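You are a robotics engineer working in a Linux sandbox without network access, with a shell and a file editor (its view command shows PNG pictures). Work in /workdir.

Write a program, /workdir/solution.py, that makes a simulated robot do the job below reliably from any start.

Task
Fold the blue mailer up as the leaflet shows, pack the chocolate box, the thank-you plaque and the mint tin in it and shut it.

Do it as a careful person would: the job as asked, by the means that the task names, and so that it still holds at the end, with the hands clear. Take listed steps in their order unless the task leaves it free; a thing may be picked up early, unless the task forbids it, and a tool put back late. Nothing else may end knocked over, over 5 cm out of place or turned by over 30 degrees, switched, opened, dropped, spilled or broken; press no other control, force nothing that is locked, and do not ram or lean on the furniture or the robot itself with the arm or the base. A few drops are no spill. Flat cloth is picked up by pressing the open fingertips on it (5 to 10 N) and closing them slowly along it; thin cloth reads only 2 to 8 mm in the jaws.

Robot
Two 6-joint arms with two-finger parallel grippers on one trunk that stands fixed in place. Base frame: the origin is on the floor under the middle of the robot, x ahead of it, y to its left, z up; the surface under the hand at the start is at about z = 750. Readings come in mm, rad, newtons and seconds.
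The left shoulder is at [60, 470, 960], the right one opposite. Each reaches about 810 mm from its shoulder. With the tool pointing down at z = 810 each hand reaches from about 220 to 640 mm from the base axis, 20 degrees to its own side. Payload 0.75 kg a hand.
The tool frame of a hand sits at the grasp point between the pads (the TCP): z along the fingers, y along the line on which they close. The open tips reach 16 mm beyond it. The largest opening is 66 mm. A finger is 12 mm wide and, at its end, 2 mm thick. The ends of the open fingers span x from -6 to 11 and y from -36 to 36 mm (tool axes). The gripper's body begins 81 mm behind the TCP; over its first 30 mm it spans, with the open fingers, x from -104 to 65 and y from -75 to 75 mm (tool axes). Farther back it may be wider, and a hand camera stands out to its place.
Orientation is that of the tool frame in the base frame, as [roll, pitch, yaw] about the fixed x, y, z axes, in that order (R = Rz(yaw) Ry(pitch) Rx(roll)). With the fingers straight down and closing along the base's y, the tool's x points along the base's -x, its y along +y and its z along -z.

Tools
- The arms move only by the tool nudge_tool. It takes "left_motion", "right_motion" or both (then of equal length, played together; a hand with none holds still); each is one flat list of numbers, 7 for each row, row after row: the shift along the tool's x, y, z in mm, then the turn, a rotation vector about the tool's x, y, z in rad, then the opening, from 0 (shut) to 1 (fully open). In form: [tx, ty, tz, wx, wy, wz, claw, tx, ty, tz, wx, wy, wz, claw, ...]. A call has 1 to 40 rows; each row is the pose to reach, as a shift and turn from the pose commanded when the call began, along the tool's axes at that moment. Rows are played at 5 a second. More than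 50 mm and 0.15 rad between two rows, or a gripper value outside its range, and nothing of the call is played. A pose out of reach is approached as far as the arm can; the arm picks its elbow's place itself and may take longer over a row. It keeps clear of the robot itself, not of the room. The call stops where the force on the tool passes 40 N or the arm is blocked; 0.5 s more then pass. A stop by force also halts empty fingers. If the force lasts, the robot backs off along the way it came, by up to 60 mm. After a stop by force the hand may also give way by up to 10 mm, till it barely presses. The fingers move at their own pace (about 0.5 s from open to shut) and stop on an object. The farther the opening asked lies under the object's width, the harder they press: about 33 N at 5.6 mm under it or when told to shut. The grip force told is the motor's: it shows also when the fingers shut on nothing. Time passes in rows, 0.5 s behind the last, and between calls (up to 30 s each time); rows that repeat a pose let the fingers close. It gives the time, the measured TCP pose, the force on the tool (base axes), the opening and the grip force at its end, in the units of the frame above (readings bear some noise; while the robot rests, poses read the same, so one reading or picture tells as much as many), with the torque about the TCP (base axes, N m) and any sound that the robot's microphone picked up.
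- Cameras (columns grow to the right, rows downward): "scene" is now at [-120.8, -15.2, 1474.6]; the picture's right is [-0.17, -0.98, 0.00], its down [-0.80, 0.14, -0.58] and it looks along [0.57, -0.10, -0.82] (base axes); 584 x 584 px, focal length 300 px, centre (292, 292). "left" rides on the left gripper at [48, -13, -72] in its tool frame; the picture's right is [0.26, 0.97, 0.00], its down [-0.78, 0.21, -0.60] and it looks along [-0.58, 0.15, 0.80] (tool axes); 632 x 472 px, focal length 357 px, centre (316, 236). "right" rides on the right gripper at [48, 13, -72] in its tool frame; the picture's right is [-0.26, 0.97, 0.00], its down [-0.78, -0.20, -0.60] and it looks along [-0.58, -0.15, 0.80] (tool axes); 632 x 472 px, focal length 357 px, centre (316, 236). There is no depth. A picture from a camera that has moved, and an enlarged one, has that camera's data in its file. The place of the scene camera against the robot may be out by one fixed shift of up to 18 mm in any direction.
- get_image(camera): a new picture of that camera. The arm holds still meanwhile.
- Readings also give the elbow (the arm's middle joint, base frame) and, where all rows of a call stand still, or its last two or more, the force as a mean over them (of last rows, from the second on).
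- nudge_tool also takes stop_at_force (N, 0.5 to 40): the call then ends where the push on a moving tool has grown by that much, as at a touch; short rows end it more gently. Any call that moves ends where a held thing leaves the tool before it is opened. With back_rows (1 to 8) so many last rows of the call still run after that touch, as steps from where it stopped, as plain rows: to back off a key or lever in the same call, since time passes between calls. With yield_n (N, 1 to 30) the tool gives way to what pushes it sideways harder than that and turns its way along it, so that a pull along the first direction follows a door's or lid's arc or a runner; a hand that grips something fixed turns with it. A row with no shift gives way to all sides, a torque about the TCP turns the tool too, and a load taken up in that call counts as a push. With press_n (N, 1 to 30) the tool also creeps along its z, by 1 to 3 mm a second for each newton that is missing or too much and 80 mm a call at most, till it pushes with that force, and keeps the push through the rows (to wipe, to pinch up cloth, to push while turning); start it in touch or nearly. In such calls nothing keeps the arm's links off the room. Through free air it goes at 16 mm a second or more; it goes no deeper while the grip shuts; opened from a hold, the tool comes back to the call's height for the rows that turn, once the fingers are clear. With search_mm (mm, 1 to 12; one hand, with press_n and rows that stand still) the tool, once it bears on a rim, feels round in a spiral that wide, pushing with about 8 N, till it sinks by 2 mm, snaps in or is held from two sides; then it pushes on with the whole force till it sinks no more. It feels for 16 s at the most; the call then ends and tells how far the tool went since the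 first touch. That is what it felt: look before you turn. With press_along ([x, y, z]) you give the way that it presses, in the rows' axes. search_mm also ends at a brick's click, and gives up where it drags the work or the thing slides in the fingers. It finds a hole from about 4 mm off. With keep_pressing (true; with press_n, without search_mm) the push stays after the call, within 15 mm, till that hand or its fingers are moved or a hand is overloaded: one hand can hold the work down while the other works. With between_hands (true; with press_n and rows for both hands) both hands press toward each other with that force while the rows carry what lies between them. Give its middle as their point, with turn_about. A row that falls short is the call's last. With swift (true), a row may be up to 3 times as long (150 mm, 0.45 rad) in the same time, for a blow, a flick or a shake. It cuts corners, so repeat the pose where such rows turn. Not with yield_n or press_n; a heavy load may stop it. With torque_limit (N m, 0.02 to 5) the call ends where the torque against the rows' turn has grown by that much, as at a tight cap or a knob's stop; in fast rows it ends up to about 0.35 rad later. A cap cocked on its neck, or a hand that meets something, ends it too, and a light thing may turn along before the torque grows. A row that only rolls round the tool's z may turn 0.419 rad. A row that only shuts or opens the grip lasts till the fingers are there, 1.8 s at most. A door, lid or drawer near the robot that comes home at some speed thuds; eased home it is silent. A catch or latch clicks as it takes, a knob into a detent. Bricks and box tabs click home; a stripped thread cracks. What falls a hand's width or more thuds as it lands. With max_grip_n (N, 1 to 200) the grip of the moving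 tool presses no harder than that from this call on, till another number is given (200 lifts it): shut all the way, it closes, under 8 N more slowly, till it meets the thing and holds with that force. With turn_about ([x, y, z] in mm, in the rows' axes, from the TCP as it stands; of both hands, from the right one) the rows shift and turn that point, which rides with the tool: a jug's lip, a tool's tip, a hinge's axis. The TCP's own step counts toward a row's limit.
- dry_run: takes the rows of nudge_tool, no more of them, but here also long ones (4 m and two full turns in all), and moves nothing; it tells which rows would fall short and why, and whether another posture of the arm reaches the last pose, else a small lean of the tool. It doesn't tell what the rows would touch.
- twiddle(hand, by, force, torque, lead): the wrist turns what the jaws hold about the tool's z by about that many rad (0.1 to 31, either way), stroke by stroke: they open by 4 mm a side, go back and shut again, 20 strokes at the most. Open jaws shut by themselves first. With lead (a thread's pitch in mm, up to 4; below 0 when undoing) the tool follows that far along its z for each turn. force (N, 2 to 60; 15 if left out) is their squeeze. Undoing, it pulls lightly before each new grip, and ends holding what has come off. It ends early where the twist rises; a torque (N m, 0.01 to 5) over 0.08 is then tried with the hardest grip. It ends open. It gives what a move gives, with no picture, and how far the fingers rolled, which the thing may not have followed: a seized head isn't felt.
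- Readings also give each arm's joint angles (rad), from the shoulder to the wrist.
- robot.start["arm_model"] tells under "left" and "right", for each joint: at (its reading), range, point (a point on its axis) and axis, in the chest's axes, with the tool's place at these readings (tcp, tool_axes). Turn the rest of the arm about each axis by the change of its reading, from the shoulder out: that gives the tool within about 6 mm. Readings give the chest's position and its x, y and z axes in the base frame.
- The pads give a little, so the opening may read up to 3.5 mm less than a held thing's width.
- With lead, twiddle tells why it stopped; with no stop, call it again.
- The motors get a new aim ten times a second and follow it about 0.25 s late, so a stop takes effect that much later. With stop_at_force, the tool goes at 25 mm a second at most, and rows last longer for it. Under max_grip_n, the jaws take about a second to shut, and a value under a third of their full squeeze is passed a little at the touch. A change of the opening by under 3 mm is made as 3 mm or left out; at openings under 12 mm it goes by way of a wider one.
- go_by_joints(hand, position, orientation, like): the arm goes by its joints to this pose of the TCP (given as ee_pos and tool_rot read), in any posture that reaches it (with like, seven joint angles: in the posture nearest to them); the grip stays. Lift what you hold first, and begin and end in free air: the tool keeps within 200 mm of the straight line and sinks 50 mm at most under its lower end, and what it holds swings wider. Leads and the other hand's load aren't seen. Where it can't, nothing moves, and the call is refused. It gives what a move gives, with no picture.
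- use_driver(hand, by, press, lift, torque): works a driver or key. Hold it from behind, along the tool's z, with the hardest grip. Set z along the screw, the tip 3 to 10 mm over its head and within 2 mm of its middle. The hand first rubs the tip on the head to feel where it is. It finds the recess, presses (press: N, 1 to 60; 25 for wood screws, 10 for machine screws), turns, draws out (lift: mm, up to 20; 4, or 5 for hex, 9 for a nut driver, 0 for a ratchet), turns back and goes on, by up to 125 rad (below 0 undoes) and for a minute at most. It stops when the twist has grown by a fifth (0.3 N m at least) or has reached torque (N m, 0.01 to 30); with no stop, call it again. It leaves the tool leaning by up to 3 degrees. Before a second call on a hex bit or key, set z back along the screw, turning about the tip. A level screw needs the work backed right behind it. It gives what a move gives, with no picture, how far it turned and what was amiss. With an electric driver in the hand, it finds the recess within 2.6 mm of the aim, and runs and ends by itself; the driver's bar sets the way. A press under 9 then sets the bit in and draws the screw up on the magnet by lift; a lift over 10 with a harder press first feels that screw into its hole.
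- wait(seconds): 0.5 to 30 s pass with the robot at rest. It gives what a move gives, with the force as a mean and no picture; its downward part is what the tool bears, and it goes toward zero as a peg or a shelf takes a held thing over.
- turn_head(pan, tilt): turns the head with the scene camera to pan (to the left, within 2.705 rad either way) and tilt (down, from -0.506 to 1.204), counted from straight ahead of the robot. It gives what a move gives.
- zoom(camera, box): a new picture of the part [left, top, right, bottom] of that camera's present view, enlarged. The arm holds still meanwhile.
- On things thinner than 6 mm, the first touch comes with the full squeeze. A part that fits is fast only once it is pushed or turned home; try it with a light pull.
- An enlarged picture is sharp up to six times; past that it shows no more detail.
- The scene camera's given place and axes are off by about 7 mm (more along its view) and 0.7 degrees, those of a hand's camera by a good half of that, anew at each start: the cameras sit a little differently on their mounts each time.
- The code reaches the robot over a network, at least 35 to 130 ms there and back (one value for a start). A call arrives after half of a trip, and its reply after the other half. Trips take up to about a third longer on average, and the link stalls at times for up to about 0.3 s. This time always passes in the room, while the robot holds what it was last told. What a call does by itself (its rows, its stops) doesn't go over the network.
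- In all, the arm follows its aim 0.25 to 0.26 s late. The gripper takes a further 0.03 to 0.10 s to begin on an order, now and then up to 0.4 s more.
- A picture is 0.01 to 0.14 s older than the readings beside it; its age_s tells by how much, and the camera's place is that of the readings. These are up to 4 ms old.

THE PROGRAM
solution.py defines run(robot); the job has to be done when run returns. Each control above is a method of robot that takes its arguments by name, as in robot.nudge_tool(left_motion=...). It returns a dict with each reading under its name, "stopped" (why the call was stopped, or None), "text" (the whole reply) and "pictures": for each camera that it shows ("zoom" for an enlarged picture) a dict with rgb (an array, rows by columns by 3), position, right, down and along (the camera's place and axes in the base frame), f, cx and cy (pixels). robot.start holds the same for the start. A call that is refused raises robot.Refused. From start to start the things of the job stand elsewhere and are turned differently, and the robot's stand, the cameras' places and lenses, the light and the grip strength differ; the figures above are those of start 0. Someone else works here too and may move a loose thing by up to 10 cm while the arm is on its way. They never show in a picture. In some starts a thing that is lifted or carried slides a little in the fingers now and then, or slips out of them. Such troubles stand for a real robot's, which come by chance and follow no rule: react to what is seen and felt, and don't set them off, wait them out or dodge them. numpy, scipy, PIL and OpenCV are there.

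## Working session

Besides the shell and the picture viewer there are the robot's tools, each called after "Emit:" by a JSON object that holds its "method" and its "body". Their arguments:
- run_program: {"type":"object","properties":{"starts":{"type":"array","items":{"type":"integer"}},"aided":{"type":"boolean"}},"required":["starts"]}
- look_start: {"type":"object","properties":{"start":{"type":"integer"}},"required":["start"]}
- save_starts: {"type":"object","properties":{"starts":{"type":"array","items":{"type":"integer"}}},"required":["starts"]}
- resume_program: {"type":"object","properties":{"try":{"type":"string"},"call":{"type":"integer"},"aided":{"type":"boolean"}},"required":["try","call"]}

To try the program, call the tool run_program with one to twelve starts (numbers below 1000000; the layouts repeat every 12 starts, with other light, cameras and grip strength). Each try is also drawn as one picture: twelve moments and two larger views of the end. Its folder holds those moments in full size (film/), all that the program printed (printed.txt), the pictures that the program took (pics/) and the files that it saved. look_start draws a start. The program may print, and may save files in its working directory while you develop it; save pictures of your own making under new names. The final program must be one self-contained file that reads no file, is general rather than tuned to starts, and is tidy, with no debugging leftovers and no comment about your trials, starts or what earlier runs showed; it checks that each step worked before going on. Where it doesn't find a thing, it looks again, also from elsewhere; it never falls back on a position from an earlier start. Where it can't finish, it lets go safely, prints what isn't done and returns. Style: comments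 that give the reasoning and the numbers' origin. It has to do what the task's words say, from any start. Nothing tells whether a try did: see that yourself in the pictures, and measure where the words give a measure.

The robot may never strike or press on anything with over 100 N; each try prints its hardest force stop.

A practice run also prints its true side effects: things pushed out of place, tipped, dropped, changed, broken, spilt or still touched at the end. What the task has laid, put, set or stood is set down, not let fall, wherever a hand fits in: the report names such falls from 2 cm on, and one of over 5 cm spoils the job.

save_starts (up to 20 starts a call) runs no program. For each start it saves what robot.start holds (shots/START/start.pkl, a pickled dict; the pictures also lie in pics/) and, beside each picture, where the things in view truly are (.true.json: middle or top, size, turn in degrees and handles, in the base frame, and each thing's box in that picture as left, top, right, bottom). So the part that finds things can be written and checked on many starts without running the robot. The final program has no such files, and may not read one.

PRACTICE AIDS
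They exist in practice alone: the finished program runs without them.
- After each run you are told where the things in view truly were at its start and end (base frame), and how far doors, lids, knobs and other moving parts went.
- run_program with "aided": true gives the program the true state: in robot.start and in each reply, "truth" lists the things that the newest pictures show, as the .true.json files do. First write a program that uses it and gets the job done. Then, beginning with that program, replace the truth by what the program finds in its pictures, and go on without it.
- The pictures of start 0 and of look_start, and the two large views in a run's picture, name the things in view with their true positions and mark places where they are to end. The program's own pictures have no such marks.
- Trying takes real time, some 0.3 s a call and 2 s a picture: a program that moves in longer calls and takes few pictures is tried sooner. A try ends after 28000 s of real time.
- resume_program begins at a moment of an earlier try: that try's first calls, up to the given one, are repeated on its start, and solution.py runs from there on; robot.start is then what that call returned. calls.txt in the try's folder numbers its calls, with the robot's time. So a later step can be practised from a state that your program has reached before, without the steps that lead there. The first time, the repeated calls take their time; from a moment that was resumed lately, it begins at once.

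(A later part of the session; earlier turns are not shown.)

```bash
cd /workdir && cat dev/src/p4.py
```

```text
# ---------------------------------------------------------------------------------- looking

HEAD_TILT = 0.93     # rad; takes in the whole table


def apart(first, second):
    """The distance and the turn between two poses on the table."""
    return np.hypot(first[0] - second[0], first[1] - second[1]), abs(wrap(first[2] - second[2]))


class Lookout:
    """Takes the pictures and keeps what they tell of the mailer."""

    def __init__(self, rig):
        self.rig, self.pan, self.whole = rig, None, None
        self.pose, self.angles = np.array([330.0, 0, 0]), dict.fromkeys(PANELS, 0.0)

    def face(self, pan):
        if pan != self.pan:
            self.rig.call('turn_head', pan=pan, tilt=HEAD_TILT)
            self.pan, self.whole = pan, self.picture('scene')

    def picture(self, camera, box=None):
        if box is None:
            view = View(self.rig.call('get_image', camera=camera)['pictures'][camera])
        else:
            view = View(self.rig.call('zoom', camera=camera, box=box)['pictures']['zoom'])
        if camera == 'scene':
            view.eye, view.axes = self.rig.calibration.camera(camera, view)
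            for arm in self.rig.arms:
                view.cover(arm.balls())
        return view

    def close_up(self, points, margin):
        """An enlarged scene picture of the points and margin mm round them."""
        pixels, full = self.whole.project(points), len(self.whole.blue)
        size = min(np.ptp(pixels, axis=0).max() + 2 * margin * self.whole.pixels_per_mm(points.mean(0)), full)
        corner = np.clip((pixels.min(0) + pixels.max(0) - size) / 2, 0, full - size)
        return self.picture('scene', np.r_[corner, corner + size].tolist())

    def survey(self, *outcomes):
        """Measures the mailer and makes its frame the rig's; gives the picture.

        Each outcome names folds that may have changed and the angles that they would have then.
        """
        guesses = [{**self.angles, **outcome} for outcome in (*outcomes, {})]
        changed = [name for name in PANELS if 'top' not in name and (
            any(name in outcome for outcome in outcomes) or name == 'lid' and self.angles['back wall'] > 45)]

        def doubts(guess):     # an inner wall may be hidden, so it stays near its guess
            ends = {name: [g[name] for g in ([guess] if 'inner' in name else guesses)] for name in changed}
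            return {name: (min(angles) - 15, min(max(angles) + 20, 103)) for name, angles in ends.items()}

        for pan, margin in ((0, 35), (0, 35), (0, 250), (0, 35), (0.3, 250), (0, 35), (-0.3, 250), (0, 35)):
            self.face(pan)
            corners = np.concatenate([PANELS[name].outline @ rot.T[:2] + origin for guess in guesses
                                      for name, (rot, origin) in panel_frames(self.pose, guess).items()])
            sighting = Sighting(self.close_up(corners, margin), self.pose)
            _, pose, angles = max((sighting.measure(self.pose, guess, doubts(guess)) for guess in guesses), key=lambda m: m[0])
            if min(sighting.agreement(pose, angles, 2.5 if self.rig.calibration.values.any() else 10)) > 0.65:
                framed, self.pose = margin < 100 and apart(pose, self.pose)[0] < 35, pose
                if framed:
                    self.angles, self.rig.frame = angles, placed(pose)
                    return sighting.view
        raise Trouble('the mailer cannot be made out')

    def find(self, name, near=None):
        """The pose of a thing that lies flat on the table."""
        for pan in (0, 0.3, -0.3):
            self.face(pan)
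            grey = table_colour(self.whole)
            if near is None:
                view = self.close_up(grid([230, 650], [-560, 560], [TABLE]), 0)
                outline = thing_outline(view, name, grey)
                if outline is None:
                    continue
                near = view.on_level(outline.mean(0, keepdims=True), TABLE + 15)[0]
            view = self.close_up(placed(near)[1][None], 170)
            outline, near = thing_outline(view, name, grey), None
            if outline is not None:
                pose, misfit = fit_thing(view, name, outline)
                if misfit < 4:
                    return pose
        raise Trouble(f'the {name} is not to be seen lying flat on the table')


# ---------------------------------------------------------------------------------- the job

HOME = (393, -20, 0)     # here both arms reach every fold, and the front wall is clear of the deck
WORLD = (0, 0, 0)
TRIES = 4
FULL_GRIP = 200

# Hand camera poses for the calibration: the TCP's x, y to the hand's own side and height over the
# table; the tool's azimuth, tilt and roll. They turn every joint widely and all look at the blank.
VIEWPOINTS = ((460, 220, 110, 120, 60, -120), (490, 200, 120, 80, 60, -90), (320, 170, 190, 30, 50, -120),
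              (310, 30, 180, 30, 50, 150), (440, 130, 100, 100, 20, -60), (490, 80, 140, 100, 0, -90),
              (340, 0, 170, 40, 0, 30), (390, 230, 150, 140, 60, 90), (380, 200, 110, 120, 60, 120),
              (350, 200, 100, 70, 40, 30))

Step = namedtuple('Step', 'name done do check', defaults=[None])


def arc(hinge, outward, angle, radius, push=0, lift=0, under=MID, **rest):
    """A goal on the underside of a panel that is turned up by angle from outward, radius from its crease.

    push is the force toward the crease, lift the one that turns the panel on.
    """
    cos, sin = np.cos(np.radians(angle)), np.sin(np.radians(angle))
    along, normal = cos * np.array(outward) + sin * UP, cos * UP - sin * np.array(outward)
    return Goal(np.r_[hinge, MID] + radius * along - under * normal, force=lift * normal - push * along, **rest)


def crease_force(angle, radius):
    """What it takes to fold a 190 mm crease: 0.26 N m a radian at first, under half of that once it yields."""
    return 260 * np.radians(min(angle, 0.45 * angle + 6)) / radius


class Job:
    def __init__(self, robot):
        self.rig = Rig(robot)
        self.left, self.right = self.rig.arms
        self.lookout = Lookout(self.rig)
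        self.holder = None       # the arm that holds the mailer down
        self.calibrated, self.cleared, self.packed = False, [], []
        self.pressed = 0         # how often the side that was rolled last has been pressed

    # -- the order of work

    def steps(self):
        """The leaflet's steps. Creased card springs back by about 70 degrees, so each fold is bent far over."""
        left, right = self.left, self.right

        def past(name, angle):
            return lambda: self.lookout.angles[name] > angle

        def look(*outcomes):
            return partial(self.lookout.survey, *outcomes)

        def ears(arm):
            return [Step(f'fold in the {name}', past(name, 70), partial(self.fold_ear, arm, end), look({name: 97}))
                    for end, name in ((-1, f'{arm.hand} front ear'), (1, f'{arm.hand} back ear'))]

        def side(arm):
            outer, top, inner = (f'{arm.hand} {part}' for part in ('outer wall', 'wall top', 'inner wall'))
            lifted, sprung, rolled = ({outer: a, top: b, inner: c} for a, b, c in ((0, 5, 20), (45, 48, 20), (90, 90, 90)))
            return [Step(f'raise the {arm.hand} side', past(outer, 22), partial(self.raise_side, arm), look(sprung, lifted)),
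                    Step(f'roll in the {arm.hand} side', past(outer, 80), partial(self.roll_side, arm), look(rolled, sprung)),
                    Step(f'click the {arm.hand} side home', lambda: self.pressed and 'click' in self.rig.heard,
                         partial(self.press_side, arm), look())]

        def wing(arm):
            name = f'{arm.hand} wing'
            return Step(f'fold in the {name}', past(name, 82), partial(self.fold_wing, arm), look({name: 97}))

        # Bent far over, a wall presses its ears back against the flat side walls.
        return [
            Step('calibrate', lambda: self.calibrated, self.calibrate),
            *[Step(f'move the {name} out of the way', lambda name=name: name in self.cleared, partial(self.clear, name))
              for name in THINGS],
            Step('lift the right wing', lambda: past('right wing', 9)() or past('back wall', 20)(),
                 self.lift_wing, look({'right wing': 18})),
            Step('stand up the back wall', past('back wall', 75), self.fold_back_wall,
                 look({'back wall': 89, 'lid': -33, 'left back ear': -43, 'right back ear': -43})),
            Step('stand up the front wall', past('front wall', 75), self.fold_front_wall,
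                 look({'front wall': 90, 'left front ear': -29, 'right front ear': -29})),
            *ears(left), *ears(right), *side(right), *side(left),
            Step('fold in the tuck flap', past('tuck flap', 45), self.fold_tuck, look({'tuck flap': 61})),
            wing(left), wing(right),
            *[Step(f'pack the {name}', lambda name=name: name in self.packed, partial(self.pack, name)) for name in THINGS],
            Step('lower the lid', lambda: self.lid_opening() < 102, self.lower_lid, partial(self.inspect_lid, {'lid': 5})),
            Step('shut the lid', lambda: self.lid_opening() < 7, self.shut_lid,
                 partial(self.inspect_lid, {'lid': 91, 'tuck flap': 88}, {'lid': 45, 'tuck flap': 55}))]

    def run(self):
        """Works through the steps; gives the names of those that are not done."""
        steps = self.steps()
        while steps and self.insist(steps[0]):
            steps.pop(0)
        for tidy in (self.let_go, *(partial(self.park, arm) for arm in self.rig.arms)):
            self.attempt('clear the hands', tidy)
        return [step.name for step in steps]

    def insist(self, step):
        for _ in range(TRIES):
            if step.done():
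                break
            self.attempt(step.name, step.do)
            if step.check:
                self.attempt(step.name, step.check)
        return step.done()

    def attempt(self, name, action):
        try:
            action()
        except Trouble as trouble:
            print(f'{name}: {trouble}')
            for arm in sorted(self.rig.arms, key=lambda arm: arm is self.holder):
                with suppress(Trouble):
                    arm.back_off()
            self.holder = None
        for arm in self.rig.arms:
            if arm is not self.holder:
                arm.free()

    def lid_opening(self):
        return 180 - self.lookout.angles['back wall'] - self.lookout.angles['lid']

    # -- postures

    def park(self, arm):
        """Lifts a hand to where it hides nothing from the scene camera."""
        frame, self.rig.frame, arm.finger = self.rig.frame, placed(WORLD), 0
        try:
            tip = arm.aim()[0]
            if tip[2] < 100:
                arm.go(Goal([*tip[:2], 100]))
            arm.swing([300, 430 * arm.side, 235], DOWN, JAWS)
        finally:
            self.rig.frame = frame

    def aside(self, arm, rot, opening, flip=False):
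        """Takes up a new posture beside the mailer, where the hand has room to turn."""
        spot, arm.finger = [-20, 200 * arm.side, 130], 0
        if arm.aim()[0][2] < 200:
            arm.go(Goal(spot))
        arm.swing(spot, rot, opening, flip)

    def hold_down(self, arm, v, crosswise=False):
        """Pins the base to the table with two spread fingers, and measures the mailer as it then lies.

        Crosswise the gripper's body stays clear of the lid's flaps; else it leaves the side walls free.
        """
        rot, u = (tool(0, 0, 180), -15) if crosswise else (tool(-90 * arm.side, 0, 180), 0)
        if self.holder is arm and turn_between(arm.aim()[1], rot) < 0.3:
            if abs(arm.aim()[0][1] - v) < 15:
                return
            arm.go(Goal(arm.aim()[0] + 15 * UP, rows=3))
        else:
            self.bring_home()
            self.aside(arm, rot, 20)
            arm.go(Goal([-25, v, 105]))
            self.look_again()
            arm.go(Goal([u - 8, v, 60], rot))     # narrow, and clear of the lid
        self.holder = arm
        self.press_down(arm, (u, v), 18, rot, 56)
        self.lookout.survey()

    def look_again(self):
        """Makes sure that the mailer was not moved while the hands were on their way."""
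        pose = self.lookout.pose
        self.lookout.survey()
        if max(apart(pose, self.lookout.pose)) > 6:
            raise Trouble('the mailer was moved meanwhile')

    def let_go(self):
        """Takes the holding hand out of the mailer."""
        arm, self.holder = self.holder, None
        if arm:
            tip = arm.aim()[0]
            arm.go(Goal(tip + 4 * UP, rows=2), Goal(tip + 10 * UP), Goal(tip + 16 * UP, opening=20, rows=2),
                   Goal([tip[0] - 8, tip[1], 60]), Goal([-25, tip[1], 100]), Goal([-30, 200 * arm.side, 130]))
            arm.free()

    @staticmethod
    def press_down(arm, spot, force, rot=None, opening=0):
        arm.go(Goal([*spot, 19], rot, opening))
        arm.learn(0.5)
        arm.bear(Goal([*spot, CARD], rows=3, force=-0.6 * force * UP),
                 *[Goal([*spot, CARD], rows=1, force=-share * force * UP) for share in (0.75, 0.88, 1)])

    # -- getting ready

    def calibrate(self):
        for arm in self.rig.arms:
            arm.hop(arm.q)
            self.park(arm)
        calibration, lookout = self.rig.calibration, self.lookout
        scene = lookout.survey()
        calibration.blank_at(lookout.pose)
        calibration.add('scene', scene)
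        calibration.solve()
        lookout.survey()
        for arm in self.rig.arms:
            if arm.hand in calibration.mounts:
                continue
            pose, s, shots, self.rig.frame = lookout.pose, arm.side, [], placed(WORLD)
            for x, y, z, azimuth, tilt, roll in VIEWPOINTS:
                rot = tool(-s * azimuth, tilt, -s * roll)
                arm.swing([x, s * y, z] + rot @ FINGERTIP, rot, JAWS)
                shots.append((lookout.picture(arm.hand), arm.joints()))
            self.park(arm)
            lookout.survey()
            if max(apart(pose, lookout.pose)) > 1.5:
                raise Trouble('the blank was moved meanwhile')
            for view, q in shots:
                calibration.add(arm.hand, view, q)
        if min(calibration.solve().values()) < 0.45:
            self.rig.calibration = Calibration()
            raise Trouble('the pictures do not agree with each other')
        lookout.pose, self.calibrated = calibration.poses[-1], True

    def bring_home(self):
        """Brings the mailer to where the arms reach it, and leaves it measured."""
        self.let_go()
        for _ in range(TRIES):
            self.lookout.survey()
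            pose, angles = self.lookout.pose, self.lookout.angles
            distance, turn = apart(pose, HOME)
            # The flat blank takes the longest reaches; later there is more slack, most for a turn to the left.
            if angles['back wall'] < 20:
< truncated lines 315-489 >
...     self.hold_down(self.other(arm), -s * 52)
        self.aside(arm, rot(20), JAWS)
        arm.finger = s
        arm.swing([0, s * 260, 60], rot(20), JAWS)
        if self.lookout.angles[f'{arm.hand} inner wall'] < 15:
            self.pry(arm, (0, s * 176.7), outward, INNER_EDGE - 176.7, lambda angle: None, 50, 0.1)
            arm.go(arc((0, s * 176.7), outward, 46, 92, rows=2))
        arm.go(Goal([0, s * 330, 60], rot(30)))
        arm.finger = -s
        arm.go(Goal([0, s * 266, 30], rot(44), 0, 4), Goal([0, s * 264, 7], rows=2))
        arm.learn(0.5)
        arm.go(Goal([0, s * 240, 6], rows=3), *[
            arc((0, s * HALF_WIDTH), outward, angle, np.interp(angle, [2, 12, 24, 40, 60, 90], [141, 136, 126, 112, 101, 98]),
                lift=0.8, rot=rot(np.interp(angle, [2, 12, 24, 90], [44, 58, 66, 62])), rows=2 if angle < 30 else 1)
            for angle in (6, 12, 18, 24, 32, 40, 50, 60, 70, 80, 88, 93)])
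        arm.go(at(78, 101, 72, 0, (2, 0.5), 2), at(60, 97, 78, 0, (2, 1.5), 3), at(58, 88, 76, 0, (3, 12), 4))
        arm.bear(at(58, 81, 68, 0, (2, 13), 3), at(58, 80, 66, 0, (2, 15), 2), at(58, 78, 64, 0, (1, 15), 2))
        self.rig.wait(5)
        arm.go(at(62, 90, 66, 0, (0, 1), 3), at(110, 102, 62, rows=4), at(170, 102, 55, rows=3), at(215, 102, 52, rows=3))

    def roll_side(self, arm):
        """Rolls the inner wall down between the fingers, over the ears."""
        at = partial(self.over_side, arm)
        self.hold_down(self.other(arm), -arm.side * 52)
        if turn_between(arm.aim()[1], at(215, 102, 52).rot) > 0.3:
            self.aside(arm, at(215, 102, 52).rot, 0)
        arm.finger, self.rig.heard, self.pressed = -arm.side, '', 0
        arm.go(at(215, 102, 52), at(165, 100, 52, 53), at(100, 98, 52, 53, (1, 0), 4), at(66, 96, 50, None, (2, 1), 3),
               at(52, 80, 30, None, (2, 2.5), 4), at(50, 62, 17, None, (1.5, 2.5), 3), at(56, 44, 8, None, (1.5, 2.5), 3),
               at(70, 29, 3, None, (1, 2), 3), at(69, 16, 0, 32, (0, 1), 3))
        self.pinch_side(arm)

    def pinch_side(self, arm):
        """Works the tabs into the slots. A hard pinch jams them on the base; under a light one they slide along."""
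        at = partial(self.over_side, arm)
        arm.finger = arm.side
        arm.go(at(100, 22, 0, 18, (0, -2), 4))
        for _ in range(3):
            arm.go(at(100, 26, 0, 0, (0, -2), 5), at(100, 26, 0, 0, (0, -2), 3), max_grip_n=6)
            arm.go(at(100, 17, 0, 0, (0, 3), 5), at(100, 17, 0, 0, (0, 3), 5))
            if 'click' in self.rig.heard:
                break
        arm.finger = 0
        tip = arm.aim()[0]
        arm.go(Goal(tip, opening=33, rows=3), Goal(tip + 85 * UP), max_grip_n=FULL_GRIP)
        arm.finger = -arm.side
        arm.go(at(170, 110, 40), at(215, 110, 52))

    def press_side(self, arm):
        """A push on the wall's top clicks the tabs home and squares the roll. If one has not, they are pinched anew."""
        at = partial(self.over_side, arm)
        self.hold_down(self.other(arm), -arm.side * 52)
        if self.pressed:
            arm.finger = 0
            arm.go(at(130, 110, 0, 33), at(94, 100, 0, 33), at(94, 25, 0, 33))
            self.pinch_side(arm)
        arm.finger = -arm.side
        arm.go(at(170, 110, 60), at(60, 105, 68), at(60, 92, 68))
        arm.bear(*[at(60, 81, 68, 0, (0, down), 4) for down in (8, 12, 16)])
        arm.go(at(60, 100, 68, rows=3), at(170, 110, 60), at(215, 110, 52))
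        self.pressed += 1

    def lid_frame(self):
        """The lid's axes and the middle of its crease, in the mailer's frame."""
        rot, origin = panel_frames(WORLD, self.lookout.angles)['lid']
        return rot, origin + rot @ [LID_CREASE, 0, 0] - TABLE * UP

    def lead_tuck(self, jaws, bent, rest, push=0):
        """Pinches the tuck flap from the side, bends it and the lid, holds them, and lets them back to rest.

        bent and rest are the lid's opening and the flap's angle; push is a force toward the lid's crease.
        """
        arm, crease = self.left, self.lid_frame()[1]
        start = self.lid_opening(), max(0, self.lookout.angles['tuck flap'])

        def at(state, v, opening, rows=None, force=0):
            lid = ry(state[0] - 180)
            tip = crease + lid @ ([TUCK_CREASE - LID_CREASE, v, 0] + ry(-state[1]) @ [40, 0, 0])
            return Goal(tip, lid @ ry(-state[1]) @ tool(-90, 90, -90), opening, rows, -force * lid[:, 0])

        if arm.q[4] > 0:
            self.aside(arm, tool(-90, 67), jaws, flip=True)
        arm.finger = 0
        arm.swing(*at(start, 200, jaws)[:3], flip=True)
        arm.go(at(start, 110, jaws))
        arm.learn(0.5)
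        arm.go(at(start, 66, jaws), at(start, 66, 0, 5), max_grip_n=FULL_GRIP)
        arm.go(*[at(state, 66, 0, 3, force) for *state, force in np.linspace((*start, 0), (*bent, push), 8)[1:]])
        self.rig.wait(4)
        arm.go(*[at(state, 66, 0, 3, force) for *state, force in np.linspace((*bent, push), (*rest, 0), 4)[1:]],
               at(rest, 66, 33, 3), at(rest, 190, 33))

    def fold_tuck(self):
        self.hold_down(self.right, -52)
        self.lead_tuck(JAWS, (self.lid_opening(), 112), (self.lid_opening(), 64))     # the crease's limit is 114

    def fold_wing(self, arm):
        """Like an ear, with the lid for the wall."""
        s = arm.side
        self.hold_down(self.other(arm), -s * 10, crosswise=True)
        lid, crease = self.lid_frame()

        def at(inside, v, opening, rows=None, force=(0, 0)):
            return Goal(crease + lid @ [60, s * v, inside], lid @ tool(-90 * s, 90, -90 * s), opening, rows,
                        lid @ [0, -s * force[1], force[0]])

        if arm.q[4] > 0:
            self.aside(arm, tool(-90 * s, 67), 0, flip=True)
        arm.finger = -s
        arm.swing(*at(-30, 195, 0)[:3], flip=True)
        arm.go(at(-30, 170, 0))
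        arm.learn(0.5)
        arm.go(at(-26, 125, 0), at(0, 127, 0, 3, (2, 0)), *[at(inside, v, opening, 2, force) for inside, v, opening, force in (
            (18, 122, 20, (2, 1)), (30, 108, 46, (1, 2)), (34, 90, 56, (0, 2.5)), (30, 74, 53, (0, 2.5)),
            (22, 62, 40, (0, 2)), (14, 58, 26, (0, 1)))])
        arm.go(at(4, 58, 4.6, 3), max_grip_n=FULL_GRIP)
        self.rig.wait(3)
        arm.go(at(30, 58, 53, 3), at(50, 70, JAWS, 2), at(56, 90, JAWS, 2), at(56, 190, JAWS), at(56, 230, JAWS))

    # -- the things

    def pick_up(self, name, pose):
        """Grips a thing by its long sides and lifts it a little. Gives the arm and the fingertips' height on it."""
        arm = self.left if pose[1] > 0 else self.right
        arm.finger, rot = 0, tool(0, 0, 180)
        for _ in range(TRIES):     # it may be moved while the hand is on its way
            # Of the two ways round, this one keeps the last joint off its limit, here and on to the box.
            easiest = np.degrees(np.arctan2(*(pose[:2] - shoulder(arm.hand)[:2])[::-1])) - 105 * arm.side
            pose = np.array([*pose[:2], easiest + wrap(pose[2] - easiest, 180)])
            self.rig.frame = placed(pose)
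            arm.swing([0, 0, 130], rot, JAWS)
            arm.go(Goal([0, 0, 80]))
            aimed, pose = pose, self.lookout.find(name, pose)
            pose[2] = aimed[2] + wrap(pose[2] - aimed[2], 180)
            if max(apart(pose, aimed)) < 10:
                break
        self.rig.frame = placed(pose)
        arm.go(Goal([0, 0, 28], rot))
        arm.learn()
        arm.go(Goal([0, 0, 8], rows=3))
        if arm.miss()[2] > 4:
            raise Trouble(f'a finger has landed on the {name}')
        arm.go(Goal([0, 0, 4], rows=1), Goal([0, 0, 4], opening=0, rows=6), max_grip_n=25)
        self.check_grip(arm, name)
        height = 4 + arm.miss()[2]
        arm.go(Goal([0, 0, 30], rows=3))
        return arm, height

    @staticmethod
    def check_grip(arm, name):
        if not -5 < arm.width() - THINGS[name][1] < 4:
            raise Trouble(f'the {name} is not in the fingers')

    def set_down(self, arm, name, spot):
        """Lowers the fingertips to the spot and opens them just enough."""
        arm.go(Goal(spot + 14 * UP))
        self.check_grip(arm, name)
        arm.learn()
        arm.go(Goal(spot, rows=3, force=-2 * UP))
        self.check_grip(arm, name)
        arm.way_back = []
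        arm.go(Goal(spot + UP, opening=THINGS[name][1] + 7, rows=3), Goal([*spot[:2], 100]), max_grip_n=FULL_GRIP)

    def clear(self, name):
        """Moves a thing to the table's side. Folding sweeps the hands low over 390 mm to either side of the mailer."""
        poses = {other: self.lookout.find(other) for other in THINGS}
        pose = poses.pop(name)
        if abs(pose[1] - HOME[1]) < 390 + THINGS[name][0] / 2:
            arm, height = self.pick_up(name, pose)
            y = 475 * arm.side
            x = min(range(300, 521, 10), key=lambda x: abs(x - pose[0]) + 20 * sum(
                max(0, 115 - np.hypot(x - other[0], y - other[1])) for other in poses.values()))
            self.rig.frame = placed((x, y, -90 * arm.side))
            arm.go(Goal([0, 0, 30], tool(0, 0, 180)))
            self.set_down(arm, name, height * UP)
            self.park(arm)
        self.cleared.append(name)

    def pack(self, name):
        """Stacks a thing in the middle of the box, where neither the tuck flap nor the wings come."""
        if self.holder or not self.packed:
            self.let_go()
            for arm in self.rig.arms:
                self.aside(arm, DOWN, JAWS)
                self.park(arm)
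        self.bring_home()
        arm, height = self.pick_up(name, self.lookout.find(name))
        s, floor = arm.side, CARD + sum(THINGS[other][2] for other in self.packed)
        v = 10 + 5 * s     # a little to the left, as the left arm has farther to reach
        # It travels low as far as it can, so that a slip is no fall.
        self.rig.frame = placed(self.lookout.pose)
        arm.go(Goal([-25, s * 200, 30], tool(-90 * s, 0, 180)))
        self.check_grip(arm, name)
        self.lookout.survey()
        arm.go(Goal([-25, s * 185, 30], tool(-90 * s, 0, 180)), Goal([-25, s * 180, 103]),
               Goal([-25, v + s * 20, 103]), Goal([2, v, 96]))
        self.check_grip(arm, name)
        self.set_down(arm, name, np.array([2, v, floor + height]))
        self.packed.append(name)
        arm.go(Goal([-25, v + s * 20, 105], opening=33), Goal([-25, s * 200, 110]))
        self.park(arm)

    # -- shutting

    def lower_lid(self):
        """Bends the lid forward so that it rests about upright.

        A push would tip the light box over, but the bent flap turns the lid with hardly any force.
        """
        self.bring_home()
        self.inspect_lid()
        self.lead_tuck(40, (46, 94), (84, 64), 2.5)

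    @staticmethod
    def astride(u, z, lean, opening, push=0, down=0, tilt=25, rows=6):
        """A goal for the right hand over the lid; lean raises its front finger."""
        return Goal([u, 30, z], ry(lean) @ tool(90, tilt), opening, rows, (push, 0, -down))

    def reach_over(self, goal, finger):
        """Brings a finger of the right hand in from the side."""
        arm = self.right
        self.aside(arm, goal.rot, goal.opening)
        arm.finger = finger
        arm.swing([goal.tip[0], -170, goal.tip[2]], goal.rot, goal.opening)
        arm.go(goal)
        arm.learn(0.7)

    def shut_lid(self):
        """Tucks the lid in, and holds it down till its creases have set."""
        arm, ajar = self.right, self.lid_opening() < 20
        if ajar:
            self.reach_over(self.astride(-10, 135, 8, 62, rows=None), -1)
        else:
            self.bring_home()
            self.tuck_lid()
        arm.go(self.astride(-18, 80, 8, 62, 0, 7))
        self.rig.wait(10)
        # Straight up first, so that a lid which springs open does not take the box along.
        tip = arm.aim()[0]
        arm.go(Goal([*tip[:2], 110], rows=4), Goal([*tip[:2], 210]), Goal([0, -200, 190]))

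    def tuck_lid(self):
        """The rear finger brings the lid down while the front one curls the tuck flap in behind the front wall.

        That would push the box away, so the left hand stands behind it.
        """
        left, right, astride = self.left, self.right, self.astride

        def backstop(u, v, force=0, rows=None, z=40):
            return Goal([u, v, z], tool(max(-114, -111 - self.lookout.pose[2]), 67), 0, rows, (-force, 0, 0))

        if left.q[4] > 0:
            self.aside(left, tool(-90, 67), 0, flip=True)
        left.finger = 0
        left.swing(*backstop(80, 170, z=60)[:3], flip=True)
        self.reach_over(astride(68, 226, 0, 10, tilt=45, rows=None), 1)
        right.go(astride(18, 203, -4, 33, 0, 0.6, 40), astride(-22, 180, 4, 59, -0.3, 1, 30))
        left.go(backstop(80, 130), backstop(72, 34))
        left.learn()
        left.go(backstop(60, 34, 0, 3))
        # The flap's edge clears the front wall only if it is bent by over 108 degrees while the lid is still
        # 36 degrees open. This way was fitted to a spring model of both creases, to do that in spite of 7 mm of error.
        way = ((-58, 152, 5, 61, -0.6, 1.8), (-45, 128, -5, 63, 2, 2.4), (-31, 117, -20, 51, 4.4, 3.7),
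               (-37, 99, -22, 39, 3.5, 5.9), (-48, 97, -8, 40, 1.7, 4.9))
        self.rig.move({right: [astride(*place) for place in way],
                       left: [backstop(60, 34, force, 6) for force in (0, 0.7, 3.4, 3.1, 0.9)]}, max_grip_n=15)
        right.finger = -1     # the front finger lets the flap go, or the lid's corner would wedge in the jaws
        self.rig.move({right: [astride(-5, 97, 2, 58, 0, 3, rows=4), astride(-12, 82, 8, 62, 0, 5, rows=4)],
                       left: [backstop(60, 34, 0, 3)]}, max_grip_n=FULL_GRIP)
        left.go(backstop(73, 40), backstop(85, 170), backstop(85, 190, z=110))
        left.free()

    def inspect_lid(self, *outcomes):
        """The scene camera sees the lid's angle poorly, and half open like shut, so a hand looks from the side."""
        arm, lookout = self.right, self.lookout
        self.aside(arm, tool(90, 40), JAWS)
        self.rig.wait(4)     # a lid that will not stay has risen by now
        lookout.survey(*outcomes)
        arm.go(Goal([0, -215, 140], tool(90, 45)))
        view = lookout.picture(arm.hand)
        view.eye, view.axes = self.rig.calibration.camera(arm.hand, view, arm.joints())
        sighting = Sighting(view, lookout.pose)
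        angles = max(({**lookout.angles, 'lid': lid, 'tuck flap': tuck} for lid in range(90, -55, -3) for tuck in (50, 65, 90)),
                     key=partial(sighting.score, lookout.pose))
        for name, doubt in (('tuck flap', 15), ('lid', 3), ('tuck flap', 3)):
            angles[name] = sighting.scan(lookout.pose, angles, name, angles[name] - doubt, angles[name] + doubt)
        lookout.angles = angles


def run(robot):
    undone = Job(robot).run()
    print(f'Not done: {", ".join(undone)}.' if undone else 'The mailer is folded, packed and shut.')
```

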